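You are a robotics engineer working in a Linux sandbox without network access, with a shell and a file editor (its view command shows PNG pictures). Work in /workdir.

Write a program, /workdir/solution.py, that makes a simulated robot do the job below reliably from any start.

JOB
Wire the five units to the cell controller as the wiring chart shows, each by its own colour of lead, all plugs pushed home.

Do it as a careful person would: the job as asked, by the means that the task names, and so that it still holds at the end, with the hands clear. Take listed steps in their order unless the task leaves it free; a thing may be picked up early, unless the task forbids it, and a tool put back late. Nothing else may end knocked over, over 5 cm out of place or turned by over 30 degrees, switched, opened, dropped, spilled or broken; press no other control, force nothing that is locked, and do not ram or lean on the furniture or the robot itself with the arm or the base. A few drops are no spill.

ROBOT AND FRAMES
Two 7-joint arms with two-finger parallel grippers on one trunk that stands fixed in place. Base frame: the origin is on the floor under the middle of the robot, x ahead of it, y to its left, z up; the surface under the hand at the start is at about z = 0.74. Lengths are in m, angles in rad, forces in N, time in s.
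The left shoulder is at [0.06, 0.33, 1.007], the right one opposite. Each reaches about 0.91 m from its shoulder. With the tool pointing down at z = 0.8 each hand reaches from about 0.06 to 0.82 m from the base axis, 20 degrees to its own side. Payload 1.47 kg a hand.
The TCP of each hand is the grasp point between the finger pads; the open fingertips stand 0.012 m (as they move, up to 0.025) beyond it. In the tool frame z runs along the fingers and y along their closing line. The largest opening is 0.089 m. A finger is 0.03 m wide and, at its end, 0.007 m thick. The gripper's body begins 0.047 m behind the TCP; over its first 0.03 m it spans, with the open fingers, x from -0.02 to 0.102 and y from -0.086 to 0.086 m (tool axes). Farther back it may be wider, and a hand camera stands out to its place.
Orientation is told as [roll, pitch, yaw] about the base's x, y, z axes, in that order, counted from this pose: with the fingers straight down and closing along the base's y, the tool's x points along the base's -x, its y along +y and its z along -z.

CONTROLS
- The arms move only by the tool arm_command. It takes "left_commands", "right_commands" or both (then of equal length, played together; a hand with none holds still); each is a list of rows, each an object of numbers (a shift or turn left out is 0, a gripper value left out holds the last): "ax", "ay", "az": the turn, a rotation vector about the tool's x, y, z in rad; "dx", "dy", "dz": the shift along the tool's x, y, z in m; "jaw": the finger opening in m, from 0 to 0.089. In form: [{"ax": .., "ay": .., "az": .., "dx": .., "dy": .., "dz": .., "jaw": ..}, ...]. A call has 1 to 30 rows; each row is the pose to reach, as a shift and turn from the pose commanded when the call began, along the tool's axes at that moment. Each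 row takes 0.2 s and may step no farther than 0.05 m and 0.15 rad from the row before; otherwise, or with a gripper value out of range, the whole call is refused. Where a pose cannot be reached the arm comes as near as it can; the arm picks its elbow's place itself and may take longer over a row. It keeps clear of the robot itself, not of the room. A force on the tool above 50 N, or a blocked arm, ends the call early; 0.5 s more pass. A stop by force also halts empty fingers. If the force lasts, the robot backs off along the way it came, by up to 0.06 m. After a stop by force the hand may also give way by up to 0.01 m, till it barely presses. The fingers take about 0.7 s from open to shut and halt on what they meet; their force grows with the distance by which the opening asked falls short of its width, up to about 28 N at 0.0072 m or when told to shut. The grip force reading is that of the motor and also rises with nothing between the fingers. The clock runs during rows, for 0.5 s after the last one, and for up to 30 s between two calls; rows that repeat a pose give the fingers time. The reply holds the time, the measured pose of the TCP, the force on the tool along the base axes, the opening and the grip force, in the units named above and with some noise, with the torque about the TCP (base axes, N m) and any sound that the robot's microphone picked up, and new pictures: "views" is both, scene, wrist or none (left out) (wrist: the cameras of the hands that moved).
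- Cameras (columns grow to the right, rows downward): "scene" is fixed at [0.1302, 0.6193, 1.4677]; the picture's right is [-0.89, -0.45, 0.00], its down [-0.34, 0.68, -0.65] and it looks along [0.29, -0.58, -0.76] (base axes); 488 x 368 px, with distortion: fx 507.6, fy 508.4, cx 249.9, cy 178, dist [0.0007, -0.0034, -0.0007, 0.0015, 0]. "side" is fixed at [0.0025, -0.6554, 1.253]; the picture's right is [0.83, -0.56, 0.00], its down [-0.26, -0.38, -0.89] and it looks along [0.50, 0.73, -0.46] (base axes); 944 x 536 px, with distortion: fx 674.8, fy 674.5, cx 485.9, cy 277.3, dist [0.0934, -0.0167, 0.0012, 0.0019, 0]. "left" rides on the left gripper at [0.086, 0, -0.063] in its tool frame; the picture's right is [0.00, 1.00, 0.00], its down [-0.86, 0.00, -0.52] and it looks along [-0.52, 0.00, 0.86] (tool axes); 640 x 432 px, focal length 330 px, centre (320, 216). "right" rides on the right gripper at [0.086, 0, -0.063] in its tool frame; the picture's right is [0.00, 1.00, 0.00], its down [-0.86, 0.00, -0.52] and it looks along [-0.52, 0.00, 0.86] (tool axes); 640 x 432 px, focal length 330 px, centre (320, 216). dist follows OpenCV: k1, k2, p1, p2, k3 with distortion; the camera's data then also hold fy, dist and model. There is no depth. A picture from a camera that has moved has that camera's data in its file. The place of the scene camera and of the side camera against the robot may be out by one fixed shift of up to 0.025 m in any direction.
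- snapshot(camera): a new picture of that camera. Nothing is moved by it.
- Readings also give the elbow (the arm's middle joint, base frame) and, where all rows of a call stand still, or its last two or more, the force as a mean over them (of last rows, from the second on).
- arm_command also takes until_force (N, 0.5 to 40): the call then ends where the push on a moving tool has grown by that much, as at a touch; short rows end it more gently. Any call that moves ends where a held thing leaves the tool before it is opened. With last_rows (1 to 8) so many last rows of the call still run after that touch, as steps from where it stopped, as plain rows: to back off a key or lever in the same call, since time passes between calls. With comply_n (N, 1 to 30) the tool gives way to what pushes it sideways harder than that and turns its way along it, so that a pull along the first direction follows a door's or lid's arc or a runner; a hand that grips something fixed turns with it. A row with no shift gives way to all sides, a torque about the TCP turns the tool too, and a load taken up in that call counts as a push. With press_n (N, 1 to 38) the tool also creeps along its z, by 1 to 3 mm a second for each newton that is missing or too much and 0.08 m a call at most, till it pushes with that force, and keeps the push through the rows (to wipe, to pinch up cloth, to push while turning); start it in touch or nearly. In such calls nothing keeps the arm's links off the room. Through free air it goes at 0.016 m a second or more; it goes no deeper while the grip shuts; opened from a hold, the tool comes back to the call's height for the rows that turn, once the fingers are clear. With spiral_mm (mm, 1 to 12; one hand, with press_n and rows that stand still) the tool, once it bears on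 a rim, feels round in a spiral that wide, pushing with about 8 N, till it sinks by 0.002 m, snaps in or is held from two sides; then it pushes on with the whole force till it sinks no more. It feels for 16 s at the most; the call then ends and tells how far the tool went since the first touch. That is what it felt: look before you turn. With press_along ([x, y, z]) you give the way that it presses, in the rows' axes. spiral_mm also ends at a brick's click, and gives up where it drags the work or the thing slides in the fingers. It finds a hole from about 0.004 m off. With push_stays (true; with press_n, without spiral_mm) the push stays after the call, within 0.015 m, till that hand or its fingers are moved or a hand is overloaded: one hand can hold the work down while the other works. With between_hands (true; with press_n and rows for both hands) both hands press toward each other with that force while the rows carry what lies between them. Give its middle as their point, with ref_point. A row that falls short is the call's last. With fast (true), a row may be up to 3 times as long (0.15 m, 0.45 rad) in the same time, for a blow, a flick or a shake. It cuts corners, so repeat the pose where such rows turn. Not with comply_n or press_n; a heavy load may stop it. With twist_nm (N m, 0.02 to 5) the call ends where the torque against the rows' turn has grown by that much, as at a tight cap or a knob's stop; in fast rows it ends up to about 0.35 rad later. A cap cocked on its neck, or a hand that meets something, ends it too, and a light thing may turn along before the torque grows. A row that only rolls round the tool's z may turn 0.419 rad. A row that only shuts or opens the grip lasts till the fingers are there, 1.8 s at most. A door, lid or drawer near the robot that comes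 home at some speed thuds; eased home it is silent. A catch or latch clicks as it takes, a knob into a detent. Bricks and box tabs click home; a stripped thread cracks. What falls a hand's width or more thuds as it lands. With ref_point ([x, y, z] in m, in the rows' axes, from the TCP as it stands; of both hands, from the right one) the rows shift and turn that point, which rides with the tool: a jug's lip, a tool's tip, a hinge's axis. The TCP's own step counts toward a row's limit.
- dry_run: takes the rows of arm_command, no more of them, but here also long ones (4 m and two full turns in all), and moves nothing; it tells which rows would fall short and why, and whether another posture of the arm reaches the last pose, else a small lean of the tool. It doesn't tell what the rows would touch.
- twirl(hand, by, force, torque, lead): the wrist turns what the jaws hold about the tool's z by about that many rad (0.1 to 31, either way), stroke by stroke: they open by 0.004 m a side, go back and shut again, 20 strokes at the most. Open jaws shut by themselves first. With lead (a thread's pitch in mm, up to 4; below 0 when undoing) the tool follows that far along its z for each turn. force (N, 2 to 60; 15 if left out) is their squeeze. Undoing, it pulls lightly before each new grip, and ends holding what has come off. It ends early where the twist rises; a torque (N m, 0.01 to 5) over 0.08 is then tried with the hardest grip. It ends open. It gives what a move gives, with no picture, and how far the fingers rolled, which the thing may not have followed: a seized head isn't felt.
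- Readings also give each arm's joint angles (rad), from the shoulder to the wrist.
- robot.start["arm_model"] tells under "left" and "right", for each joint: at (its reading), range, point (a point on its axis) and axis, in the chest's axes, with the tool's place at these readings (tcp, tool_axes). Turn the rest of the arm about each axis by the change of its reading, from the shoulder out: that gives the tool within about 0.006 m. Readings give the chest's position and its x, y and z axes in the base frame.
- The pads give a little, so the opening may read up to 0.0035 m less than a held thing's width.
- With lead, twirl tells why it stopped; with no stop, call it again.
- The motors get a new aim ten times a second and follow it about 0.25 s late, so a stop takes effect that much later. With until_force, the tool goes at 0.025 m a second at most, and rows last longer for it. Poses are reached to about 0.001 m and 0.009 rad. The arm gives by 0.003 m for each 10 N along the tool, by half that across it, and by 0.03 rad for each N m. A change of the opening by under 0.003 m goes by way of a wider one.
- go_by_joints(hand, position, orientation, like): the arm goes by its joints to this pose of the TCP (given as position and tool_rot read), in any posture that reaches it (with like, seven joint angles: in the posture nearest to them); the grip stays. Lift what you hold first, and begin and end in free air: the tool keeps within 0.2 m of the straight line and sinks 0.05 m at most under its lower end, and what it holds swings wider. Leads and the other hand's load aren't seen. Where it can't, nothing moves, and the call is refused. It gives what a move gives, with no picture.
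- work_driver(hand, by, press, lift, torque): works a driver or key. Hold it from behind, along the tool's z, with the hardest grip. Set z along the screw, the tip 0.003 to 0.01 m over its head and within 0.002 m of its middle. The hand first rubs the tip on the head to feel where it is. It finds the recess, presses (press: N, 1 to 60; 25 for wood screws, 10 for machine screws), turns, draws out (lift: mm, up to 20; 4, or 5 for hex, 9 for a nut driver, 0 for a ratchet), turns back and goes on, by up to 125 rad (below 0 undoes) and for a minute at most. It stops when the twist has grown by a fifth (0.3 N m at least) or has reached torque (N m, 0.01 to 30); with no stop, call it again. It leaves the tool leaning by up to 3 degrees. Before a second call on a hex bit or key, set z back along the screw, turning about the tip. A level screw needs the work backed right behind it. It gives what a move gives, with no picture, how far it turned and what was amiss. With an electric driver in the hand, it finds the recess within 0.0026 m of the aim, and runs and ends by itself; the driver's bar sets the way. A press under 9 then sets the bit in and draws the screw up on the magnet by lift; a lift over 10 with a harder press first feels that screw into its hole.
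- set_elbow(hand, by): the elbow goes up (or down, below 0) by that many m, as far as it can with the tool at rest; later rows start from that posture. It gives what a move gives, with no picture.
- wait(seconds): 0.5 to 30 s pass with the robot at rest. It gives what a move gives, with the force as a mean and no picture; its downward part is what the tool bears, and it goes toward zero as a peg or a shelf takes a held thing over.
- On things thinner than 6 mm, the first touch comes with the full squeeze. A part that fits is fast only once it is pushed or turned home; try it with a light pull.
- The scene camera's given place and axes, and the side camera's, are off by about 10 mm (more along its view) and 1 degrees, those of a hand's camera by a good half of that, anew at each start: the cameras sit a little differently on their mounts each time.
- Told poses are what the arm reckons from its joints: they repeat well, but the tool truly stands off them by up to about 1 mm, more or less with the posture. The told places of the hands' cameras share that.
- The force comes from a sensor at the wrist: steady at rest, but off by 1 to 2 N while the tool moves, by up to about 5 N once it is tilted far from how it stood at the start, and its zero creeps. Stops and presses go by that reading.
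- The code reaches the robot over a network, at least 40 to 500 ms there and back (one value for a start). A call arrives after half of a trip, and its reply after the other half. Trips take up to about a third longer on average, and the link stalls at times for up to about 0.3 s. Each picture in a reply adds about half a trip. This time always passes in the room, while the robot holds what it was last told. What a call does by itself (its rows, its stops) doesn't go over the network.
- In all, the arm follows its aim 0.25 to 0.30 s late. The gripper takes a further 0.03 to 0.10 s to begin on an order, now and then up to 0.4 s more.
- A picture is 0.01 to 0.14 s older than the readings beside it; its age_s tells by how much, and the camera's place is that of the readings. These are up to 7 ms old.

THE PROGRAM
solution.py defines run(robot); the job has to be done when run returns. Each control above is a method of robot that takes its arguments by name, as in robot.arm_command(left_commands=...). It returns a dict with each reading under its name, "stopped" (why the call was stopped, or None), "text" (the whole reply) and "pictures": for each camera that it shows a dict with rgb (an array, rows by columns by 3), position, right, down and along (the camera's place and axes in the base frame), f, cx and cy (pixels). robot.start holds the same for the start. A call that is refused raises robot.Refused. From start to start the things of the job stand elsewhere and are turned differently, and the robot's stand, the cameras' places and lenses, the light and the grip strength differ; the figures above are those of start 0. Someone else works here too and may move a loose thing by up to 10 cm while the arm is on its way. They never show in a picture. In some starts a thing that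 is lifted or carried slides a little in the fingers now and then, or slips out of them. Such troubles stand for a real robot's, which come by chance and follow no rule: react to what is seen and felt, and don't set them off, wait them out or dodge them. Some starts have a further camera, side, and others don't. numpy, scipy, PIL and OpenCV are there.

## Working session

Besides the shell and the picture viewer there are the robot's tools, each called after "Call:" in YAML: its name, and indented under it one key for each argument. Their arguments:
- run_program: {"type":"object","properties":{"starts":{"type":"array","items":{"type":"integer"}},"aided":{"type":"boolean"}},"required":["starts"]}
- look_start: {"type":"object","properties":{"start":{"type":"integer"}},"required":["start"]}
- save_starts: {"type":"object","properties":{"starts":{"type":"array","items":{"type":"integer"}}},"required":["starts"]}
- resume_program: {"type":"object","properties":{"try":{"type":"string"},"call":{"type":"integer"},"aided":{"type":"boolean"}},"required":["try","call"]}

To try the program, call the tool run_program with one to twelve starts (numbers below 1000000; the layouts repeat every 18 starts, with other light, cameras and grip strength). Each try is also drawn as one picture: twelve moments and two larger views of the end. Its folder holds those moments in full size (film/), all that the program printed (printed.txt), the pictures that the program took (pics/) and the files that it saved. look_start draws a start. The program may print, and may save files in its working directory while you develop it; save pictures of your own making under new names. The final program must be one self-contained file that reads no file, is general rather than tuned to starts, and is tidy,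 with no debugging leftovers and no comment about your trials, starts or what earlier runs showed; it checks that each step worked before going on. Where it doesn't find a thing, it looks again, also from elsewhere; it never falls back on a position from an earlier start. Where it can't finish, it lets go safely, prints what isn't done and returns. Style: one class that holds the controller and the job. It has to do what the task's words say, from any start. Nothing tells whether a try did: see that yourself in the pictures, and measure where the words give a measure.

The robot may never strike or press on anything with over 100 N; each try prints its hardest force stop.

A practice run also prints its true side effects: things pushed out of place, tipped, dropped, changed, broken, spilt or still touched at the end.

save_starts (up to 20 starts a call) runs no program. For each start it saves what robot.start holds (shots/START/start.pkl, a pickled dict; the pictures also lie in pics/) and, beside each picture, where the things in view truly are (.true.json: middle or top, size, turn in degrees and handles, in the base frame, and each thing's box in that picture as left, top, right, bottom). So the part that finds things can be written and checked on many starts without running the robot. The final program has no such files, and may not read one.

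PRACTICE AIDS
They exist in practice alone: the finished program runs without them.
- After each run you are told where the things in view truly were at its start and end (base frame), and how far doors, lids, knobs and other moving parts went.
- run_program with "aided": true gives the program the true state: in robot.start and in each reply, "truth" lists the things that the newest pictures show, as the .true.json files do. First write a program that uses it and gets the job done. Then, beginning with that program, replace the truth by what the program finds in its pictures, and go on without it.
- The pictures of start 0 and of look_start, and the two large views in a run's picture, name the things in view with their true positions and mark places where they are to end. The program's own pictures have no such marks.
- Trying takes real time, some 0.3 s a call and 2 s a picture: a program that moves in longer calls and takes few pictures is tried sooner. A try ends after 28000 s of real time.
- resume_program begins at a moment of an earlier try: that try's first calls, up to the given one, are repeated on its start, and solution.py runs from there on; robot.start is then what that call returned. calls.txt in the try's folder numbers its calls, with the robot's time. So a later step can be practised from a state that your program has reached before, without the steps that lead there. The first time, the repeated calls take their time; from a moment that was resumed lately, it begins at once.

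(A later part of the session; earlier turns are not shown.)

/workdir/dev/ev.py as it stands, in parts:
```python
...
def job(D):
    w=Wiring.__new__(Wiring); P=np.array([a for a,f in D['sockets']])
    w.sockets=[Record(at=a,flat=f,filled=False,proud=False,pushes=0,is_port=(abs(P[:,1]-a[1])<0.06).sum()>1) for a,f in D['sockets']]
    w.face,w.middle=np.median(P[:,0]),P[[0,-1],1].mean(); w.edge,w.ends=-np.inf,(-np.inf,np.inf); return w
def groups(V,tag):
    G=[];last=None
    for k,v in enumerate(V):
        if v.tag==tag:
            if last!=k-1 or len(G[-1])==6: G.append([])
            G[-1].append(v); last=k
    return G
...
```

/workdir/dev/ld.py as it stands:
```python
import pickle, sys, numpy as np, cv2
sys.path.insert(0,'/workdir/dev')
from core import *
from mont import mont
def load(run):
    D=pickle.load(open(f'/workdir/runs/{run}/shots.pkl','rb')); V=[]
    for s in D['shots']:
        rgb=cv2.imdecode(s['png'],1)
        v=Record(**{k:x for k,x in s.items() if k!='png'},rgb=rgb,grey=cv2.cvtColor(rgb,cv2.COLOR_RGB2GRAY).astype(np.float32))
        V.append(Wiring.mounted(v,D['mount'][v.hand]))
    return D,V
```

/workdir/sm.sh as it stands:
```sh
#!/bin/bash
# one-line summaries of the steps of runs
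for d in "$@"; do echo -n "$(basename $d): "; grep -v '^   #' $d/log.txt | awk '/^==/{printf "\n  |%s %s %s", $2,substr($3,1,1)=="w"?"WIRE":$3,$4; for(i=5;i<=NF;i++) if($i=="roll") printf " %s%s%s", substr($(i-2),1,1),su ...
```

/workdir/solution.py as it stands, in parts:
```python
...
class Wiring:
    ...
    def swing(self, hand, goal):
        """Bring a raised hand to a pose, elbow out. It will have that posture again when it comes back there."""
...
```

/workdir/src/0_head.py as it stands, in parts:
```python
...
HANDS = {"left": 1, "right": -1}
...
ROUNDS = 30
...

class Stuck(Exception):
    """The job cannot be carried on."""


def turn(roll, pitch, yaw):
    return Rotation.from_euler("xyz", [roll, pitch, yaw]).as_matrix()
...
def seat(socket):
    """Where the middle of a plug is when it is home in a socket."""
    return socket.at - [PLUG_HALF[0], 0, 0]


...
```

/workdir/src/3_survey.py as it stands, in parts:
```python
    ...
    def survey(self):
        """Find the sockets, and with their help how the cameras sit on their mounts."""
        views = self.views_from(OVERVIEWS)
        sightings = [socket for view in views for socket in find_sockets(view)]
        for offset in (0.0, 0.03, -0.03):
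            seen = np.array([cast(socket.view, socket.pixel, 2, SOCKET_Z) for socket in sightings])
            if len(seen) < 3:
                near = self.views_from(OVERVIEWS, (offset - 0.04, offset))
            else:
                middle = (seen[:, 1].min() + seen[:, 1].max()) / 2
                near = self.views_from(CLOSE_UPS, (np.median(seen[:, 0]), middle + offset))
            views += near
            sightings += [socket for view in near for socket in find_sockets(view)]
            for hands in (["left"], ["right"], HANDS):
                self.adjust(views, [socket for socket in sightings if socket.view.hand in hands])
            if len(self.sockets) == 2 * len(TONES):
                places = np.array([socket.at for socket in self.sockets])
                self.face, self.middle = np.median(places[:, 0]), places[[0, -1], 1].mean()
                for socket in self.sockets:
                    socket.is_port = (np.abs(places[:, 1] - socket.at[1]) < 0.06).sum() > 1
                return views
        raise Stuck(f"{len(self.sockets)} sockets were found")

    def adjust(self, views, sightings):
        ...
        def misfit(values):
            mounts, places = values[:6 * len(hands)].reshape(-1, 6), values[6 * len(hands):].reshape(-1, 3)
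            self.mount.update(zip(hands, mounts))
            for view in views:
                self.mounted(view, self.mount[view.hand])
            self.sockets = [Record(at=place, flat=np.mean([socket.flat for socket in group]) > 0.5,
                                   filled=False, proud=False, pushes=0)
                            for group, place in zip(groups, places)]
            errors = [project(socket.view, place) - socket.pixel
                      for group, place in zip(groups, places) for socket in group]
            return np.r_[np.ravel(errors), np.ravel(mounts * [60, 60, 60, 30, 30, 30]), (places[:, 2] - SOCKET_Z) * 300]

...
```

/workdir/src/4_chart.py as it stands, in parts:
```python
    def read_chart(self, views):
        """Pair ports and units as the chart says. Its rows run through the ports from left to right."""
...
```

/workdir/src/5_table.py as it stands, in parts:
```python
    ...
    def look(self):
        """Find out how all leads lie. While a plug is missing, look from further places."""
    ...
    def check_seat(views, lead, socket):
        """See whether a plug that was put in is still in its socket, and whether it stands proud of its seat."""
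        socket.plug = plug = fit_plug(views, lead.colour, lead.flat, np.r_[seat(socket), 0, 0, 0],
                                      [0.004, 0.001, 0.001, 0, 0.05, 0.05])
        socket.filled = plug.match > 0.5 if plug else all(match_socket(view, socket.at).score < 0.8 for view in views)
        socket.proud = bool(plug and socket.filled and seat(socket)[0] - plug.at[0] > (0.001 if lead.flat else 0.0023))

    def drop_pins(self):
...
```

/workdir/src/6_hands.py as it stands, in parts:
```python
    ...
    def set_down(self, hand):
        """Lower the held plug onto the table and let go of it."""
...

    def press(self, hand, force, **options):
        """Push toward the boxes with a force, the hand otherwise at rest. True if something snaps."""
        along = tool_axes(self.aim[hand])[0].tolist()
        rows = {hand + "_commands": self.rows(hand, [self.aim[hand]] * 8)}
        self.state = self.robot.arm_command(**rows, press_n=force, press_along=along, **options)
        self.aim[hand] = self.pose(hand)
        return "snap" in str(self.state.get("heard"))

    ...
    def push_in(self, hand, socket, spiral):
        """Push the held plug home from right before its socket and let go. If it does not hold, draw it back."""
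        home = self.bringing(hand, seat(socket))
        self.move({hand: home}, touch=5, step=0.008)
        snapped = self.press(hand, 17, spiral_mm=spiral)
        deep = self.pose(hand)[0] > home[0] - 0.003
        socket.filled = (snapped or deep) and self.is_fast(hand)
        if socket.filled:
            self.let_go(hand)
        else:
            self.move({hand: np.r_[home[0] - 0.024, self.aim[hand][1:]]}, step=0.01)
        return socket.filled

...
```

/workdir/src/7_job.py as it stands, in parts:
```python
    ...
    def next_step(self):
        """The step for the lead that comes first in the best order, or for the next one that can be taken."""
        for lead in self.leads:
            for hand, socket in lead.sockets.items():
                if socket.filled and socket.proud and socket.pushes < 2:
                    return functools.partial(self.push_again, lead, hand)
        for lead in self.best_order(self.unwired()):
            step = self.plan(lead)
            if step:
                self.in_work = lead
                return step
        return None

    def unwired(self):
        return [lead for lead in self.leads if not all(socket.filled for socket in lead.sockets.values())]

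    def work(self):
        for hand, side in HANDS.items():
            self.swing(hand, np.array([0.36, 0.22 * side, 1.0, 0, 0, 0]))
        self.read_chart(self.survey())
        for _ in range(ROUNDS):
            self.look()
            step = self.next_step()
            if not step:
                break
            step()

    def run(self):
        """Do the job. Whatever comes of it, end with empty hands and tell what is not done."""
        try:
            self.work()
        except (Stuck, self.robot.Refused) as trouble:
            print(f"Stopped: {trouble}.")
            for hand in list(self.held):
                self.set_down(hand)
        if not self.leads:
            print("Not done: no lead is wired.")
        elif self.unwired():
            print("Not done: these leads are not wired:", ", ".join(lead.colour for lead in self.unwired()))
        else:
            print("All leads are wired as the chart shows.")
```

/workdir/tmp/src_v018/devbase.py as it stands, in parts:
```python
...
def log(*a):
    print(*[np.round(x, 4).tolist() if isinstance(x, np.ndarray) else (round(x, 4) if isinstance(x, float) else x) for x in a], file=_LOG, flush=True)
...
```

Call:
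run_program:
  starts: [2016,2020,2023,2026,2028,2032]
  aided: true

```text
start 2016: the program ran to its end; ended at 800 s after 447 calls; force stops 0; side effects: none; picture: runs/019_start2016/film.png
truly, at the start (base frame, m): blue lead middle [0.223, 0.045, 0.743]; blue plug middle [0.218, 0.261, 0.747], turned 1.0 degrees; blue plug middle [0.228, -0.171, 0.747], turned -179.0 degrees; yellow lead middle [0.285, -0.031, 0.743]; yellow plug middle [0.286, 0.184, 0.747], turned 0.0 degrees; yellow plug middle [0.284, -0.245, 0.747], turned -180.0 degrees; green lead middle [0.326, 0.099, 0.743]; green plug middle [0.343, 0.313, 0.747], turned -7.0 degrees; green plug middle [0.335, -0.115, 0.747], turned -170.0 degrees; red lead middle [0.367, -0.018, 0.743]; red plug middle [0.356, 0.197, 0.747], turned 3.0 degrees; red plug middle [0.377, -0.232, 0.747], turned -177.0 degrees; white lead middle [0.399, 0.079, 0.743]; white plug middle [0.38, 0.293, 0.747], turned 5.0 degrees; white plug middle [0.419, -0.135, 0.747], turned -175.0 degrees; wiring chart middle [0.715, -0.02, 0.873], turned -91.0 degrees
truly, at the end (base frame, m): blue lead middle [0.333, 0.233, 0.761]; blue plug middle [0.441, 0.32, 0.78], turned -90.0 degrees; blue plug middle [0.441, 0.142, 0.78], turned -90.0 degrees; yellow lead middle [0.334, 0.146, 0.761]; yellow plug middle [0.439, 0.235, 0.781], turned -90.0 degrees; yellow plug middle [0.439, 0.05, 0.781], turned -90.0 degrees; green lead middle [0.34, -0.009, 0.762]; green plug middle [0.44, 0.096, 0.78], turned -90.0 degrees; green plug middle [0.439, -0.125, 0.78], turned -90.0 degrees; red lead middle [0.332, -0.114, 0.76]; red plug middle [0.439, -0.042, 0.78], turned -90.0 degrees; red plug middle [0.44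, -0.2, 0.78], turned -90.0 degrees; white lead middle [0.351, -0.137, 0.765]; white plug middle [0.439, 0.004, 0.78], turned -90.0 degrees; white plug middle [0.44, -0.275, 0.78], turned -90.0 degrees
All leads are wired as the chart shows.

start 2020: the program ran to its end; ended at 943 s after 525 calls; force stops 0; side effects: none; picture: runs/019_start2020/film.png
truly, at the start (base frame, m): blue lead middle [0.324, -0.003, 0.743]; blue plug middle [0.331, 0.214, 0.747], turned -2.0 degrees; blue plug middle [0.317, -0.219, 0.747], turned 178.0 degrees; yellow lead middle [0.364, -0.012, 0.743]; yellow plug middle [0.368, 0.203, 0.747], turned -1.0 degrees; yellow plug middle [0.36, -0.226, 0.747], turned 179.0 degrees; green lead middle [0.53, 0.087, 0.743]; green plug middle [0.522, 0.302, 0.747], turned 2.0 degrees; green plug middle [0.539, -0.127, 0.747], turned -178.0 degrees; red lead middle [0.486, -0.132, 0.743]; red plug middle [0.419, 0.072, 0.747], turned 23.0 degrees; red plug middle [0.53, -0.342, 0.747], turned -170.0 degrees; white lead middle [0.488, -0.018, 0.743]; white plug middle [0.439, 0.191, 0.747], turned 14.0 degrees; white plug middle [0.542, -0.226, 0.747], turned -166.0 degrees
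truly, at the end (base frame, m): blue lead middle [0.433, 0.133, 0.762]; blue plug middle [0.541, 0.22, 0.78], turned -90.0 degrees; blue plug middle [0.541, 0.042, 0.78], turned -90.0 degrees; yellow lead middle [0.434, 0.045, 0.762]; yellow plug middle [0.539, 0.135, 0.781], turned -90.0 degrees; yellow plug middle [0.54, -0.05, 0.78], turned -90.0 degrees; green lead middle [0.438, -0.113, 0.765]; green plug middle [0.539, -0.004, 0.781], turned -90.0 degrees; green plug middle [0.54, -0.225, 0.78], turned -90.0 degrees; red lead middle [0.435, -0.221, 0.759]; red plug middle [0.54, -0.142, 0.78], turned -90.0 degrees; red plug middle [0.539, -0.3, 0.779], turned -90.0 degrees; white lead middle [0.451, -0.235, 0.763]; white plug middle [0.54, -0.096, 0.78], turned -89.0 degrees; white plug middle [0.54, -0.374, 0.78], turned -92.0 degrees
All leads are wired as the chart shows.

start 2023: the program ran to its end; ended at 917 s after 480 calls; force stops 0; side effects: none; picture: runs/019_start2023/film.png
truly, at the start (base frame, m): blue lead middle [0.209, -0.017, 0.743]; blue plug middle [0.209, 0.2, 0.747], turned 0.0 degrees; blue plug middle [0.208, -0.233, 0.747], turned 180.0 degrees; yellow lead middle [0.252, -0.038, 0.743]; yellow plug middle [0.263, 0.177, 0.747], turned -3.0 degrees; yellow plug middle [0.241, -0.252, 0.747], turned 177.0 degrees; green lead middle [0.312, 0.063, 0.743]; green plug middle [0.319, 0.277, 0.747], turned -2.0 degrees; green plug middle [0.305, -0.152, 0.747], turned 178.0 degrees; red lead middle [0.34, -0.134, 0.743]; red plug middle [0.356, 0.08, 0.747], turned -4.0 degrees; red plug middle [0.325, -0.348, 0.747], turned 176.0 degrees; white lead middle [0.4, 0.059, 0.743]; white plug middle [0.389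, 0.273, 0.747], turned 3.0 degrees; white plug middle [0.411, -0.156, 0.747], turned -177.0 degrees; wiring chart middle [0.737, -0.065, 0.873], turned -96.0 degrees
truly, at the end (base frame, m): blue lead middle [0.333, 0.133, 0.762]; blue plug middle [0.441, 0.22, 0.78], turned -89.0 degrees; blue plug middle [0.441, 0.042, 0.781], turned -90.0 degrees; yellow lead middle [0.334, 0.051, 0.76]; yellow plug middle [0.439, 0.135, 0.78], turned -90.0 degrees; yellow plug middle [0.44, -0.05, 0.78], turned -91.0 degrees; green lead middle [0.346, -0.089, 0.763]; green plug middle [0.439, -0.003, 0.78], turned -93.0 degrees; green plug middle [0.439, -0.224, 0.78], turned -93.0 degrees; red lead middle [0.331, -0.217, 0.761]; red plug middle [0.439, -0.142, 0.78], turned -90.0 degrees; red plug middle [0.44, -0.3, 0.781], turned -90.0 degrees; white lead middle [0.353, -0.236, 0.759]; white plug middle [0.44, -0.096, 0.78], turned -90.0 degrees; white plug middle [0.44, -0.375, 0.779], turned -90.0 degrees
All leads are wired as the chart shows.

start 2026: the program ran to its end; ended at 1003 s after 553 calls; force stops 0; side effects: none; picture: runs/019_start2026/film.png
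truly, at the start (base frame, m): blue lead middle [0.372, 0.113, 0.743]; blue plug middle [0.392, 0.329, 0.747], turned -5.0 degrees; blue plug middle [0.352, -0.103, 0.747], turned 175.0 degrees; yellow lead middle [0.41, -0.129, 0.743]; yellow plug middle [0.366, 0.082, 0.747], turned 12.0 degrees; yellow plug middle [0.453, -0.339, 0.747], turned -168.0 degrees; green lead middle [0.506, 0.116, 0.744]; green plug middle [0.495, 0.331, 0.747], turned 3.0 degrees; green plug middle [0.514, -0.098, 0.75], turned -179.0 degrees; red lead middle [0.534, 0.01, 0.743]; red plug middle [0.532, 0.226, 0.747], turned 0.0 degrees; red plug middle [0.535, -0.205, 0.747], turned 179.0 degrees; white lead middle [0.499, -0.07, 0.743]; white plug middle [0.478, 0.144, 0.747], turned 5.0 degrees; white plug middle [0.519, -0.284, 0.747], turned -175.0 degrees
truly, at the end (base frame, m): blue lead middle [0.433, 0.183, 0.762]; blue plug middle [0.541, 0.27, 0.78], turned -90.0 degrees; blue plug middle [0.541, 0.092, 0.78], turned -90.0 degrees; yellow lead middle [0.434, 0.095, 0.761]; yellow plug middle [0.539, 0.185, 0.781], turned -90.0 degrees; yellow plug middle [0.54, 0.0, 0.78], turned -90.0 degrees; green lead middle [0.439, -0.059, 0.763]; green plug middle [0.539, 0.046, 0.78], turned -90.0 degrees; green plug middle [0.539, -0.175, 0.781], turned -90.0 degrees; red lead middle [0.431, -0.167, 0.76]; red plug middle [0.539, -0.092, 0.779], turned -90.0 degrees; red plug middle [0.539, -0.25, 0.781], turned -90.0 degrees; white lead middle [0.453, -0.181, 0.758]; white plug middle [0.539, -0.046, 0.779], turned -90.0 degrees; white plug middle [0.54, -0.324, 0.78], turned -93.0 degrees
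All leads are wired as the chart shows.

start 2028: the program ran to its end; ended at 1068 s after 608 calls; force stops 0; side effects: none; picture: runs/019_start2028/film.png
truly, at the start (base frame, m): blue lead middle [0.212, 0.087, 0.743]; blue plug middle [0.214, 0.303, 0.747], turned -1.0 degrees; blue plug middle [0.21, -0.13, 0.747], turned 179.0 degrees; yellow lead middle [0.405, 0.081, 0.743]; yellow plug middle [0.371, 0.293, 0.747], turned 13.0 degrees; yellow plug middle [0.44, -0.131, 0.747], turned -169.0 degrees; green lead middle [0.358, -0.004, 0.747]; green plug middle [0.44, 0.194, 0.747], turned -23.0 degrees; green plug middle [0.312, -0.211, 0.747], turned 177.0 degrees; red lead middle [0.351, -0.102, 0.743]; red plug middle [0.365, 0.11, 0.747], turned -9.0 degrees; red plug middle [0.345, -0.316, 0.747], turned 176.0 degrees; white lead middle [0.391, -0.012, 0.744]; white plug middle [0.409, 0.2, 0.748], turned -17.0 degrees; white plug middle [0.395, -0.226, 0.747], turned 177.0 degrees; wiring chart middle [0.694, 0.028, 0.873], turned -93.0 degrees
truly, at the end (base frame, m): blue lead middle [0.333, 0.184, 0.762]; blue plug middle [0.441, 0.27, 0.781], turned -90.0 degrees; blue plug middle [0.441, 0.092, 0.78], turned -90.0 degrees; yellow lead middle [0.368, 0.04, 0.767]; yellow plug middle [0.439, 0.184, 0.78], turned -87.0 degrees; yellow plug middle [0.44, 0.0, 0.78], turned -89.0 degrees; green lead middle [0.339, -0.065, 0.76]; green plug middle [0.439, 0.046, 0.78], turned -90.0 degrees; green plug middle [0.439, -0.175, 0.781], turned -90.0 degrees; red lead middle [0.341, -0.149, 0.76]; red plug middle [0.44, -0.092, 0.78], turned -90.0 degrees; red plug middle [0.439, -0.25, 0.781], turned -90.0 degrees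; white lead middle [0.353, -0.188, 0.758]; white plug middle [0.439, -0.046, 0.78], turned -89.0 degrees; white plug middle [0.44, -0.325, 0.78], turned -90.0 degrees
All leads are wired as the chart shows.

start 2032: the program ran to its end; ended at 1238 s after 605 calls; force stops 0; side effects: none; picture: runs/019_start2032/film.png
truly, at the start (base frame, m): blue lead middle [0.217, 0.026, 0.743]; blue plug middle [0.216, 0.243, 0.747], turned 0.0 degrees; blue plug middle [0.218, -0.19, 0.747], turned -180.0 degrees; yellow lead middle [0.28, -0.088, 0.745]; yellow plug middle [0.238, 0.121, 0.747], turned 15.0 degrees; yellow plug middle [0.271, -0.297, 0.747], turned 163.0 degrees; green lead middle [0.283, 0.02, 0.743]; green plug middle [0.307, 0.233, 0.747], turned -6.0 degrees; green plug middle [0.251, -0.191, 0.747], turned 173.0 degrees; red lead middle [0.364, -0.133, 0.743]; red plug middle [0.367, 0.082, 0.747], turned -1.0 degrees; red plug middle [0.361, -0.348, 0.747], turned 179.0 degrees; white lead middle [0.4, -0.063, 0.743]; white plug middle [0.386, 0.151, 0.747], turned 4.0 degrees; white plug middle [0.414, -0.277, 0.747], turned -176.0 degrees; wiring chart middle [0.714, -0.01, 0.873], turned -77.0 degrees
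truly, at the end (base frame, m): blue lead middle [0.333, 0.183, 0.763]; blue plug middle [0.441, 0.27, 0.781], turned -90.0 degrees; blue plug middle [0.441, 0.092, 0.781], turned -90.0 degrees; yellow lead middle [0.334, 0.096, 0.761]; yellow plug middle [0.439, 0.185, 0.781], turned -91.0 degrees; yellow plug middle [0.44, 0.0, 0.78], turned -90.0 degrees; green lead middle [0.339, -0.055, 0.762]; green plug middle [0.44, 0.046, 0.779], turned -90.0 degrees; green plug middle [0.44, -0.174, 0.78], turned -92.0 degrees; red lead middle [0.332, -0.164, 0.759]; red plug middle [0.439, -0.092, 0.78], turned -90.0 degrees; red plug middle [0.44, -0.25, 0.78], turned -90.0 degrees; white lead middle [0.351, -0.187, 0.764]; white plug middle [0.439, -0.046, 0.78], turned -89.0 degrees; white plug middle [0.44, -0.325, 0.78], turned -90.0 degrees
All leads are wired as the chart shows.
```

```bash
cd /workdir; sed -i 's#/PUTBACK/{#/FAULT/{printf " <%s-%s>",$2,substr($3,1,1)} /PUTBACK/{#' sm.sh; ./sm.sh runs/019_*
```

```text
019_start2016:   |t42 WIRE red ls0 rs0 <early-l> PUTBACK  |t119 WIRE red ls0 rs0 ok ok  |t196 shift white re0  |t235 WIRE white ls0 rs0 ok ok  |t320 shift green ls0  |t360 WIRE green ls0 rs0 ok ok  |t450 shift yellow ls0  |t500 WIRE yellow ls0 rs0 <mid-r> PUTBACK  |t586 WIRE yellow ls0 rs0 ok ok  |t666 shift blue rs0  |t707 WIRE blue ls5 rs0 ok ok  |t800 end 
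019_start2020:   |t39 shift white ls0  |t83 WIRE white ls0 rs0 <miss-l> INSFAIL-left INSFAIL-left PUTBACK  |t231 WIRE white ls0 rs0 ok ok  |t323 shift red ls0  |t366 WIRE red ls0 rs5 ok <proud-r>  |t450 push red ok  |t492 push red ok  |t530 shift green ls0  |t570 shift green re0  |t610 WIRE green ls0 rs5 ok <slide-r> ok  |t694 shift yellow ls0  |t732 WIRE yellow ls0 rs0 ok ok  |t813 WIRE blue ls0 rs0 ok <late-l> PUTBACK  |t899 WIRE blue ls0 ok  |t943 end 
019_start2023:   |t44 shift white re0  |t84 WIRE white ls0 rs5 ok ok  |t182 shift red ls0  |t225 WIRE red ls0 rs0 ok ok  |t317 WIRE green ls0 rs0 ok ok  |t408 WIRE yellow ls0 rs-5 ok <miss-l> INSFAIL-left INSFAIL-left PUTBACK  |t547 WIRE yellow ls0 ok  |t602 shift blue ls5  |t649 WIRE blue ls0 rs0 <mid-r> PUTBACK  |t733 shift blue ls0  |t784 WIRE blue ls0 rs0 ok ok  |t875 push blue ok  |t916 end 
019_start2026:   |t44 shift red re0  |t84 shift red le-0  |t124 shift white re0  |t162 WIRE white ls0 rs0 ok <late-r> PUTBACK  |t246 WIRE white rs9 ok  |t307 push white ok  |t349 shift red ls0  |t399 WIRE red ls0 rs0 ok ok  |t499 shift green ls0  |t544 WIRE green ls0 rs16 <mid-r> ok PUTBACK  |t636 shift green rs0 TAKEFAIL-right(0.0)  |t670 shift green re3  |t719 WIRE green rs0 ok  |t769 shift yellow rs0  |t810 WIRE yellow ls0 rs0 ok ok  |t902 WIRE blue ls0 rs0 <slide-r> ok ok  |t1002 end 
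019_start2028:   |t41 shift green rs0  |t88 shift green le-0  |t125 WIRE green ls-5 rs0 ok ok  |t209 shift white re0  |t257 shift white le-0  |t298 WIRE white ls0 rs0 <early-r> ok PUTBACK  |t374 shift yellow ls0  |t422 WIRE yellow ls0 rs9 ok <slide-l> ok  |t512 shift red ls0  |t556 shift red le-0  |t596 shift red le0  |t638 WIRE white rs0 ok  |t691 WIRE red ls0 rs0 ok <late-r> PUTBACK  |t774 WIRE red rs0 ok  |t827 shift blue rs0  |t872 WIRE blue ls0 rs0 ok <miss-l> INSFAIL-left INSFAIL-left PUTBACK  |t1014 WIRE blue ls0 ok  |t1068 end 
019_start2032:   |t49 WIRE red ls0 rs0 <mid-r> ok PUTBACK  |t144 WIRE red rs19 ok  |t210 shift white ls0  |t260 WIRE white ls0 rs13 ok ok  |t361 shift green ls0  |t408 WIRE green ls0 rs0 <early-l> PUTBACK  |t504 shift green ls0  |t557 WIRE green ls0 rs0 ok ok  |t658 shift yellow rs0  |t711 shift yellow rs0  |t758 shift yellow rs0  |t807 shift yellow re-0 BLOCKED  |t878 shift yellow ls0  |t928 WIRE yellow ls0 rs0 <slide-r> ok ok  |t1028 shift blue rs0  |t1072 WIRE blue ls5 rs0 ok <late-l> PUTBACK  |t1175 WIRE blue ls0 ok  |t1236 end 
```

```bash
cd /workdir; f(){ grep -v '^   #' runs/$1/log.txt | awk -v a="$2" -v b="$3" '/^== /{t=substr($2,2)+0} t>=a && t<b' | grep -v -E 'FOUND|SECOND' | sed -E "/TRUTH/{s/ [^$4]\([^)]*\)//g}" | cut -c1-170; echo; }; f 019_start2020 366 530 r; f 019_start2023 784 999 b; f 019_start2026 246 349 w; f 019_start2032 557 928 y | grep -v -E 'SEATS|socket|TAKE|INSERT'
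```

```text
== t366 wire red left side roll 0 lean 0.00 cost 0.00 r(160,331,7 h103 p0) right side roll 5 lean 0.00 cost 0.09 r(64,-88,7 h-77 p0) 
  TAKE right True 0.0152 [-0.004, 0.0, -0.0032]
  TAKE left True 0.0152 [-0.004, 0.0, -0.0032]
  TRUTH r(38,-64,39 h0 p1) r(66,-304,89 h0 p0)
  socket [0.0, -64.7, 39.8]
  INSERT left True
  FAULT proud right
  TRUTH r(15,-65,41 h0 p-2) r(22,-227,35 h11 p12)
  SEATS - - - - - -0.2 0.1 - 5.8 -1.2
== t450 push red right
  TAKE right True 0.0152 [-0.004, 0.0, -0.0049]
  TRUTH r(15,-65,41 h0 p-2) r(24,-223,35 h1 p12)
  socket [-0.5, -222.8, 40.4]
  INSERT right True
  TRUTH r(15,-65,41 h0 p-2) r(19,-223,37 h0 p7)
  SEATS - - - - - -0.3 0.1 - 3.1 -1.1
== t492 push red right
  TAKE right True 0.0152 [-0.004, 0.0, -0.0047]
  TRUTH r(15,-65,41 h0 p-2) r(19,-223,37 h0 p6)
  socket [-0.5, -222.8, 40.4]
  INSERT right True
  TRUTH r(15,-65,41 h0 p-1) r(16,-223,39 h0 p2)
  SEATS - - - - - -0.3 -0.0 - -1.2 -1.6

== t784 wire blue left side roll 0 lean 0.00 cost 0.00 b(128,572,7 h87 p0) right side roll 0 lean 0.00 cost 0.00 b(131,141,7 h-89 p0) 
  TAKE left True 0.0152 [-0.004, 0.0, -0.0025]
  TAKE right True 0.0152 [-0.004, 0.0, -0.0031]
  TRUTH b(63,359,87 h0 p0) b(38,120,41 h0 p-4)
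  socket [0.4, 118.8, 39.9]
  INSERT right True
  TRUTH b(35,297,40 h0 p0) b(16,119,40 h0 p-1)
  socket [1.6, 296.9, 40.2]
  INSERT left True
  TRUTH b(12,297,41 h1 p-1) b(16,119,40 h0 p-1)
  SEATS -1.3 0.0 3.1 -0.8 -0.7 -0.9 -0.2 -0.6 -1.3 -2.6
== t875 push blue right
  TAKE right True 0.0152 [-0.004, 0.0, -0.0045]
  TRUTH b(12,297,41 h1 p-1) b(16,119,40 h0 p-1)
  socket [0.4, 118.8, 39.9]
  INSERT right True
  TRUTH b(12,297,40 h1 p-1) b(12,119,41 h0 p-2)
  SEATS -1.2 0.2 -1.5 -0.6 -0.6 -0.9 -0.2 -0.9 -1.4 -2.4
== t916 end

== t246 wire white right side roll 9 lean 0.00 cost 0.16 w(40,-332,7 h-32 p0) 
  TAKE right True 0.0152 [-0.004, 0.0, -0.0024]
  TRUTH w(16,-19,41 h0 p-2) w(42,-297,42 h0 p-6)
  socket [0.9, -296.8, 40.1]
  INSERT right True
  TRUTH w(16,-19,40 h0 p-1) w(20,-298,40 h1 p0)
  SEATS - - - - - -0.9 - - - 3.3
== t307 push white right
  TAKE right True 0.0152 [-0.004, 0.0, -0.004]
  TRUTH w(16,-19,40 h0 p-1) w(20,-298,40 h0 p0)
  socket [0.9, -296.8, 40.1]
  INSERT right True
  TRUTH w(16,-19,40 h0 p-1) w(15,-298,41 h0 p-2)
  SEATS - - - - - -0.8 - - - -1.1

== t557 wire green left side roll 0 lean 0.00 cost 0.00 g(106,352,7 h77 p0) right side roll 0 lean 0.00 cost 0.00 g(204,-63,7 h-107 p0) 
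  TRUTH
  TRUTH
  TRUTH y(210,175,7 h101 p0) y(174,-247,7 h-102 p0)
== t658 shift yellow right side roll 0 lean 0.00 cost 0.00 y(173,-247,7 h-102 p0) to >(205,-430,7 h-90 p0) 0.31
  TRUTH y(174,-1,7 h101 p0) y(205,-428,7 h-92 p0)
== t711 shift yellow right side roll 0 lean 0.00 cost 0.00 y(204,-428,7 h-92 p0) to >(205,-450,7 h-94 p0) 0.33
  TRUTH y(178,-17,8 h107 p-1) y(205,-441,7 h-98 p0)
== t758 shift yellow right side roll 0 lean 0.00 cost 0.00 y(204,-441,7 h-98 p0) to >(205,-490,7 h-93 p0) 0.31
  TRUTH y(181,-46,9 h118 p0) y(203,-466,7 h-100 p0)
== t807 shift yellow right end roll -0 lean -0.35 cost 0.16 y(180,-45,7 h118 p0) to >(175,420,7 h-1 p0) 0.54
  BLOCKED ['right'] 3 [True]
  TRUTH y(189,383,7 h98 p0) y(174,-44,7 h-105 p0)
== t878 shift yellow left side roll 0 lean 0.00 cost 0.07 y(190,383,7 h99 p0) to >(195,500,7 h92 p0) 0.09
  TRUTH y(191,467,7 h97 p0) y(136,41,9 h-81 p-4)
```

```bash
cd /workdir; cat > dev/snap.py <<'EOF'
import sys,re,collections
C=collections.Counter()
for d in sys.argv[1:]:
    L=open(d+'/log.txt').read().split('\n')
    start=0
    for i,l in enumerate(L):
        if 'press_n' in l: start=i
        if l.startswith('  INSERT') :
            seg=L[max(start-1,0):i]
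            heard=[re.findall(r"'heard': (.*?)[,}]",x) for x in seg]
            key=(l.split()[2],tuple('snap' in str(h) for h in heard[:3]))
            C[key]+=1
            if not any(key[1]) or '-v' in sys.argv:
                print(d,i,l); 
                for x in seg[:3]: print('    ',re.sub(r'J\S+','',x)[:420])
print(C)
EOF
python3 dev/snap.py runs/018_* runs/019_* | cut -c1-400 | tail -60
```

```text
runs/019_start2020 71   INSERT left False
        #78 t141.2 l(0.5267 -0.0967 0.7927|-0.01 0.01 -0.00)F[-1.5, -0.5, -0.3] w0.0148  {'until_force': 5} stopped in row 4 (left hand): the force on the tool changed by as much as was asked; the commanded p {'stopped in row 4 (left hand)': "the force on the tool changed by as much as was asked; the commanded pose now lies on the row's line, as far along as the tool got"}
        #79 t158.4 l(0.5272 -0.0916 0.7951|0.00 0.02 -0.01)F[-8.6, 1.7, -2.8] w0.0148  {'press_n': 17, 'press_along': [-0.9999735001497078, 0.0019649741683993895, -0.0070098412863310085], 'spiral_mm': 5}  {'the left tool went since the first touch': [0.0002, 0.0053, 0.0027]}
        #80 t159.4 l(0.5192 -0.0915 0.7990|-0.00 0.00 -0.00)F[-0.3, 0.3, -0.2] w0.0148    
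runs/019_start2020 79   INSERT left False
        #84 t163.3 l(0.5270 -0.0957 0.7922|-0.00 0.00 -0.00)F[-0.9, -0.4, -0.4] w0.0148  {'until_force': 5} stopped in row 4 (left hand): the force on the tool changed by as much as was asked; the commanded p {'stopped in row 4 (left hand)': "the force on the tool changed by as much as was asked; the commanded pose now lies on the row's line, as far along as the tool got"}
        #85 t180.5 l(0.5272 -0.0894 0.7934|0.01 0.02 -0.01)F[-7.6, -0.2, -2.5] w0.0148  {'press_n': 17, 'press_along': [-0.9999900000273332, 0.001991994709337509, -0.004003973328072536], 'spiral_mm': 8}  {'the left tool went since the first touch': [0.0003, 0.0068, 0.0013]}
        #86 t181.6 l(0.5187 -0.0882 0.7969|0.00 -0.00 -0.00)F[0.0, 0.0, -0.1] w0.0148    
runs/019_start2020 246   INSERT right True
        #240 t469.4 r(0.5295 -0.2999 0.7708|0.00 0.01 0.01)F[0.0, 0.4, 0.9] w0.0152  {'until_force': 5} stopped in row 2 (right hand): the force on the tool changed by as much as was asked; the commanded  {'stopped in row 2 (right hand)': "the force on the tool changed by as much as was asked; the commanded pose now lies on the row's line, as far along as the tool got"}
        #241 t479.3 r(0.5335 -0.3000 0.7725|-0.02 0.07 0.00)F[-1.0, -0.1, -0.1] w0.0148  {'press_n': 17, 'press_along': [-0.9998895028516754, -0.004999979166692709, -0.013999367677229695], 'spiral_mm': 3} stopped in row 8 (right hand): it sank and bears again, or is held from two sides; the commanded pos {'the right tool went since the first touch': [0.0036, 0.0004, 0.0016], 'stopped in row 8 (rig
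        #242 t480.6 r(0.5335 -0.3000 0.7725|-0.02 0.07 0.00)F[-0.2, -0.1, 0.7] w0.0148  {'until_force': 3.5} stopped in row 3 (right hand): the force on the tool changed by as much as was asked; the commanded  {'stopped in row 3 (right hand)': "the force on the tool changed by as much as was asked; the commanded pose now lies on the row's line, as far along as the tool got"}
runs/019_start2023 265   INSERT left False
        #259 t477.8 l(0.4255 0.1348 0.7929|0.00 0.00 -0.00)F[-1.6, 0.2, -0.2] w0.0149  {'until_force': 5} stopped in row 4 (left hand): the force on the tool changed by as much as was asked; the commanded p {'stopped in row 4 (left hand)': "the force on the tool changed by as much as was asked; the commanded pose now lies on the row's line, as far along as the tool got"}
        #260 t495.1 l(0.4256 0.1401 0.7953|0.00 0.02 -0.00)F[-7.3, 0.7, -2.7] w0.0149  {'press_n': 17, 'press_along': [-0.9999935000130418, 0.0019999986666669337, -0.002999989500013025], 'spiral_mm': 5}  {'the left tool went since the first touch': [0.0001, 0.0054, 0.002]}
        #261 t496.3 l(0.4167 0.1395 0.7979|0.00 0.00 -0.00)F[0.2, -0.1, 0.1] w0.0149    
runs/019_start2023 273   INSERT left False
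        #265 t500.9 l(0.4258 0.1347 0.7936|0.00 0.01 -0.01)F[-1.2, -0.1, -0.5] w0.0149  {'until_force': 5} stopped in row 4 (left hand): the force on the tool changed by as much as was asked; the commanded p {'stopped in row 4 (left hand)': "the force on the tool changed by as much as was asked; the commanded pose now lies on the row's line, as far along as the tool got"}
        #266 t518.3 l(0.4258 0.1412 0.7948|0.01 0.01 0.00)F[-7.2, 0.6, -3.1] w0.0149  {'press_n': 17, 'press_along': [-0.9999470008056613, 0.005017968686742513, -0.008989748051052437], 'spiral_mm': 8}  {'the left tool went since the first touch': [0.0002, 0.0065, 0.0015]}
        #267 t519.5 l(0.4161 0.1397 0.7970|0.00 -0.00 0.00)F[0.0, -0.3, -0.1] w0.0149    
runs/019_start2023 447   INSERT right True
        #432 t832.7 r(0.4242 0.0429 0.7769|0.00 -0.00 0.01)F[-1.8, 1.9, -0.8] w0.0152  {'until_force': 5} stopped in row 4 (right hand): the force on the tool changed by as much as was asked; the commanded  {'stopped in row 4 (right hand)': "the force on the tool changed by as much as was asked; the commanded pose now lies on the row's line, as far along as the tool got"}
        #433 t836.9 r(0.4331 0.0412 0.7782|-0.02 0.02 -0.01)F[-1.4, 1.4, -1.2] w0.0152  {'press_n': 17, 'press_along': [-0.9999855000517083, -0.004999979166692708, 0.001999973666735683], 'spiral_mm': 5} stopped in row 8 (right hand): it sank and bears again, or is held from two sides; the commanded pos {'the right tool went since the first touch': [0.0077, 0.0002, 0.0017], 'stopped in row 8 (right
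        #434 t838.3 r(0.4331 0.0412 0.7782|-0.02 0.02 -0.01)F[-0.9, 1.0, -0.7] w0.0149  {'until_force': 3.5} stopped in row 3 (right hand): the force on the tool changed by as much as was asked; the commanded  {'stopped in row 3 (right hand)': "the force on the tool changed by as much as was asked; the commanded pose now lies on the row's line, as far along as the tool got"}
runs/019_start2026 166   INSERT right True
        #170 t281.1 r(0.5300 -0.3247 0.7781|-0.00 -0.00 -0.00)F[-0.7, 0.1, 1.2] w0.0152  {'until_force': 5} stopped in row 4 (right hand): the force on the tool changed by as much as was asked; the commanded  {'stopped in row 4 (right hand)': "the force on the tool changed by as much as was asked; the commanded pose now lies on the row's line, as far along as the tool got"}
        #171 t293.1 r(0.5349 -0.3249 0.7817|-0.02 0.15 -0.00)F[-1.7, 0.1, -1.0] w0.0148  {'press_n': 17, 'press_along': [-0.9999900000273332, 0.0040059712724035456, 0.0019879737167836013], 'spiral_mm': 5} stopped in row 8 (right hand): it sank and bears again, or is held from two sides; the commanded pos {'the right tool went since the first touch': [0.006, 0.0001, 0.0031], 'stopped in row 8 (righ
        #172 t294.4 r(0.5349 -0.3249 0.7817|-0.02 0.15 -0.00)F[-0.8, 0.2, 0.1] w0.0148  {'until_force': 3.5} stopped in row 3 (right hand): the force on the tool changed by as much as was asked; the commanded  {'stopped in row 3 (right hand)': "the force on the tool changed by as much as was asked; the commanded pose now lies on the row's line, as far along as the tool got"}
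runs/019_start2028 558   INSERT left False
        #552 t944.9 l(0.4234 0.2710 0.7931|0.00 0.00 -0.00)F[-0.5, 0.2, -0.3] w0.0148  {'until_force': 5} stopped in row 4 (left hand): the force on the tool changed by as much as was asked; the commanded p {'stopped in row 4 (left hand)': "the force on the tool changed by as much as was asked; the commanded pose now lies on the row's line, as far along as the tool got"}
        #553 t962.2 l(0.4237 0.2680 0.7977|0.00 0.02 0.00)F[-8.7, 3.1, 0.9] w0.0148  {'press_n': 17, 'press_along': [-0.9999875000500414, 0.003999989333341866, -0.002999971500070024], 'spiral_mm': 5}  {'the left tool went since the first touch': [0.0001, -0.0029, 0.0048]}
        #554 t963.3 l(0.4161 0.2664 0.7999|0.00 0.00 -0.00)F[0.4, 0.0, -0.2] w0.0148    
runs/019_start2028 566   INSERT left False
        #558 t967.5 l(0.4237 0.2705 0.7917|0.00 0.01 -0.00)F[-0.8, 0.5, -0.4] w0.0148  {'until_force': 5} stopped in row 4 (left hand): the force on the tool changed by as much as was asked; the commanded p {'stopped in row 4 (left hand)': "the force on the tool changed by as much as was asked; the commanded pose now lies on the row's line, as far along as the tool got"}
        #559 t984.8 l(0.4237 0.2774 0.7930|0.00 0.01 0.00)F[-7.2, 1.1, -2.9] w0.0148  {'press_n': 17, 'press_along': [-0.9999855000517085, 0.0020099945983377845, -0.004995959172136038], 'spiral_mm': 8}  {'the left tool went since the first touch': [0.0001, 0.0071, 0.0011]}
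        #560 t986.0 l(0.4168 0.2771 0.7958|0.00 -0.00 0.00)F[0.2, 0.5, -0.3] w0.0148    
Counter({('True', (False, True, False)): 178, ('False', (False, False, False)): 6, ('True', (False, False, False)): 3})
```

```bash
cd /workdir; cat > dev/snap2.py <<'EOF'
import sys,re,numpy as np
R=[]
for d in sys.argv[1:]:
    L=open(d+'/log.txt').read().split('\n')
    for i,l in enumerate(L):
        if 'press_n' in l and 'snap' in l:
            g=lambda x:[float(v) for v in re.search(r'[lr]\((\S+) (\S+) (\S+)\|.*?F\[(\S+),',x).groups()]
            a,b=g(l),g(L[i+1]); R.append((1000*(a[0]-b[0]),a[3],b[3]))
R=np.array(R); print(len(R),np.percentile(R,[0,10,50,90,100],axis=0).round(2))
EOF
python3 dev/snap2.py runs/018_* runs/019_*; grep -m1 -B1 -A3 snap runs/019_start2016/log.txt | sed 's/J[^ ]*//' | cut -c1-900; cd dev; python3 - <<'EOF'
from ev import *
D,V=load('019_start2016')
print([t for t in V[-3].truth if 'plug' in t['name']][:2]); print(set(t['name'] for v in V for t in v.truth or []))
EOF
```

```text
178 [[-0.1  -2.8  -1.2 ]
 [ 0.   -1.63 -0.6 ]
 [ 0.   -0.65 -0.1 ]
 [ 0.1   0.    0.3 ]
 [ 0.2   1.    0.9 ]]
   #90 t160.0 l(0.4266 -0.0420 0.7778|0.00 0.00 -0.00)F[-0.6, 0.1, 0.3] w0.0148  {'until_force': 5} stopped in row 4 (left hand): the force on the tool changed by as much as was asked; the commanded p {'stopped in row 4 (left hand)': "the force on the tool changed by as much as was asked; the commanded pose now lies on the row's line, as far along as the tool got"}
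   #91 t163.6 l(0.4348 -0.0418 0.7791|0.02 0.06 -0.01)F[-1.4, -0.2, 0.2] w0.0148  {'press_n': 17, 'press_along': [-0.9999955000033749, 0.0029999955000020247, -0.0], 'spiral_mm': 5} stopped in row 8 (left hand): it sank and bears again, or is held from two sides; the commanded pose {'the left tool went since the first touch': [0.0075, -0.0005, 0.0012], 'heard': 'snap', 'stopped in row 8 (left hand)': 'it sank and bears again, or is held from two sides; the commanded pose is now the measured one'}
   #92 t164.9 l(0.4348 -0.0419 0.7791|0.02 0.06 -0.01)F[-0.3, 0.0, 0.5] w0.0148  {'until_force': 3.5} stopped in row 3 (left hand): the force on the tool changed by as much as was asked; the commanded p {'stopped in row 3 (left hand)': "the force on the tool changed by as much as was asked; the commanded pose now lies on the row's line, as far along as the tool got"}
   #93 t166.2 l(0.4347 -0.0420 0.7791|0.02 0.06 -0.01)F[-0.5, 0.5, 0.1] w0.0220    
   #94 t167.3 l(0.4369 -0.0427 0.8242|0.02 0.06 -0.01)F[0.1, 0.0, 0.0] w0.0220    
[{'name': 'blue plug', 'centre': [0.441, 0.32, 0.78], 'size': [0.015, 0.015, 0.053], 'yaw': -90.0, 'tilt': 90, 'foot_top_z': [0.772, 0.788]}, {'name': 'blue plug', 'centre': [0.441, 0.142, 0.78], 'size': [0.015, 0.015, 0.053], 'yaw': -90.0, 'tilt': 90, 'foot_top_z': [0.772, 0.788]}]
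{'yellow lead', 'green lead', 'wiring chart', 'white plug', 'blue plug', 'white lead', 'red plug', 'yellow plug', 'green plug', 'red lead', 'blue lead'}
```

```bash
cd /workdir; python3 - <<'EOF'
def sub(p,pairs):
    s=open(p).read()
    for a,b in pairs:
        assert s.count(a)>=1,(p,a,s.count(a))
        s=s.replace(a,b)
    open(p,'w').write(s)
sub('src/6_hands.py',[
('''        snapped = self.press(hand, 17, spiral_mm=spiral)
''','''        socket.snapped = self.press(hand, 17, spiral_mm=spiral)
'''),
("(snapped or deep)","(socket.snapped or deep)"),
('''    def press(self, hand, force, **options):
        """Push toward the boxes with a force, the hand otherwise at rest. True if something snaps."""''',
'''    def press(self, hand, spiral):
        """Push the held plug toward the boxes, feeling for the hole in a spiral. True if it snaps in."""'''),
("press_n=force, press_along=along, **options)","press_n=17, press_along=along, spiral_mm=spiral)"),
("self.press(hand, 17, spiral_mm=spiral)","self.press(hand, spiral)"),
])
sub('src/5_table.py',[
('''        """See whether a plug that was put in is still in its socket, and whether it stands proud of its seat."""
''','''        """See whether a plug is still in its socket. It is proud if it did not snap in or is seen to stand out."""
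'''),
('''        socket.proud = bool(plug and socket.filled and seat(socket)[0] - plug.at[0] > (0.001 if lead.flat else 0.0023))
''','''        play = 0.001 if lead.flat else 0.0023
        socket.proud = bool(plug and socket.filled and (not socket.snapped or seat(socket)[0] - plug.at[0] > play))
''')])
sub('src/3_survey.py',[("filled=False, proud=False, pushes=0","filled=False, snapped=False, proud=False, pushes=0"),("raise Stuck(","raise RuntimeError(")])
sub('src/4_chart.py',[("raise Stuck(","raise RuntimeError(")])
sub('src/0_head.py',[('''class Stuck(Exception):
    """The job cannot be carried on."""


''','')])
s=open('src/7_job.py').read()
s=s.replace("socket.pushes < 2","socket.pushes < 3")
s=s[:s.index("    def work(self):")]+'''    def work(self):
        """Read the chart; then take one step at a time, and look at the whole table after each."""
        for hand, side in HANDS.items():
            self.swing(hand, np.array([0.36, 0.22 * side, 1.0, 0, 0, 0]))
        self.read_chart(self.survey())
        self.look()
        for _ in range(ROUNDS):
            step = self.next_step()
            if not step:
                break
            step()
            self.look()

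    def report(self):
        """Print what is not done."""
        faults = [f"the {lead.colour} lead is not wired" for lead in self.unwired()]
        faults += [f"a {lead.colour} plug may not be home"
                   for lead in self.leads for socket in lead.sockets.values() if socket.proud]
        if faults or not self.leads:
            print(f"Not done: {'; '.join(faults) or 'no lead is wired'}.")
        else:
            print("All leads are wired as the chart shows.")

    def run(self):
        """Do the job. Whatever comes of it, end with empty hands and tell what is not done."""
        try:
            self.work()
        except (RuntimeError, ValueError, self.robot.Refused) as trouble:
            print(f"Stopped: {trouble}.")
            for hand in list(self.held):
                self.set_down(hand)
        self.report()
'''
open('src/7_job.py','w').write(s)
EOF
sed -i 's/filled=False,proud=False/filled=False,snapped=True,proud=False/' dev/ev.py
./build.sh; cat > dev/lint.py <<'EOF'
import ast,re,collections
src=open('/workdir/solution.py').read(); t=ast.parse(src)
names=collections.Counter(re.findall(r'[A-Za-z_]\w*',src))
for n in ast.walk(t):
    if isinstance(n,(ast.FunctionDef,ast.ClassDef)):
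        if names[n.name]<2: print('unused def',n.name)
    if isinstance(n,ast.FunctionDef):
        loads={x.id for x in ast.walk(n) if isinstance(x,ast.Name) and isinstance(x.ctx,ast.Load)}
        st={x.id for x in ast.walk(n) if isinstance(x,ast.Name) and isinstance(x.ctx,ast.Store)}|{a.arg for a in n.args.args}
        u=st-loads-{'_','self'}
        if u: print('unused local',n.name,u)
        if not ast.get_docstring(n): print('nodoc',n.name,end='; ')
print()
for n in t.body:
    if isinstance(n,ast.Assign):
        for x in ast.walk(n.targets[0]):
            if isinstance(x,ast.Name) and names[x.id]<2: print('unused const',x.id)
attrs=collections.Counter(x.attr for x in ast.walk(t) if isinstance(x,ast.Attribute) and isinstance(x.ctx,ast.Load))
for n in ast.walk(t):
    if isinstance(n,ast.Call) and getattr(n.func,'id','')=='Record':
        for k in n.keywords:
            if k.arg and not attrs[k.arg]: print('unused field',k.arg)
for i,l in enumerate(src.split('\n')):
    if len(l)>120: print('long',i+1)
print(re.findall(r'\n{4,}',src))
EOF
python3 dev/lint.py; grep -n -B3 -A1 -E '^class |^def run|# -----' solution.py | head -90
```

```text
1202 ../solution.py
nodoc turn; nodoc tool_axes; nodoc other; nodoc shifted; nodoc lack; nodoc sample; nodoc in_frame; nodoc grown; nodoc count_pieces; nodoc ring; nodoc run; nodoc pose_at; nodoc drawn; nodoc misfit; unused def __init__
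nodoc __init__; nodoc holds; unused local shift {'grasp'}
nodoc unwired; nodoc misfit; nodoc cost; 
[]
385-    return filters
386-
387-
388:class Wiring:
389-    """The controller of both arms, and the job."""
--
402-        self.in_work = None
403-        self.edge, self.ends = -np.inf, (-np.inf, np.inf)
404-
405:    # ---------------------------------------------------------------- moving
406-
--
488-            self.aim[hand] = goal
489-            self.aim[hand] = self.pose(hand)
490-
491:    # --------------------------------------------------------------- cameras
492-
--
519-            views += [self.view(hand) for hand in hands]
520-        return views
521-
522:    # ---------------------------------------------------------------- survey
523-
--
599-            self.leads.append(Record(colour=colour, sockets=dict(zip(HANDS, ends)), flat=port.flat,
600-                                     setbacks=0, shifts=dict.fromkeys(HANDS, 0)))
601-
602:    # ---------------------------------------------------- the leads on the table
603-
--
781-                  "lying": [each.trace for each in others if not each.anchored]}
782-        return Record(**{name: np.vstack([np.empty((0, 3))] + group) for name, group in groups.items()})
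783-
784:    # -------------------------------------------------------------- grasping
785-
--
915-            self.feel({hand: shifted(pose, z=0.0005 - drop)}, 2.5, step=0.004)
916-        self.let_go(hand, grasp.jaw)
917-
918:    # ------------------------------------------------- where to lay a plug down
919-
--
975-        best = cost.argmin()
976-        return Record(role=spots.role, at=spots.at[best], angles=(0, grasp.lean, yaws[best]), cost=cost[best])
977-
978:    # ------------------------------------------------------------- inserting
979-
--
1015-        self.feel({hand: np.r_[self.face - 0.07, self.aim[hand][1], CARRY_Z, 0, 0, 0]}, 6)
1016-        return False
1017-
1018:    # ------------------------------------------------------------------ the job
1019-
--
1198-        self.report()
1199-
1200-
1201:def run(robot):
1202-    Wiring(robot).run()
```

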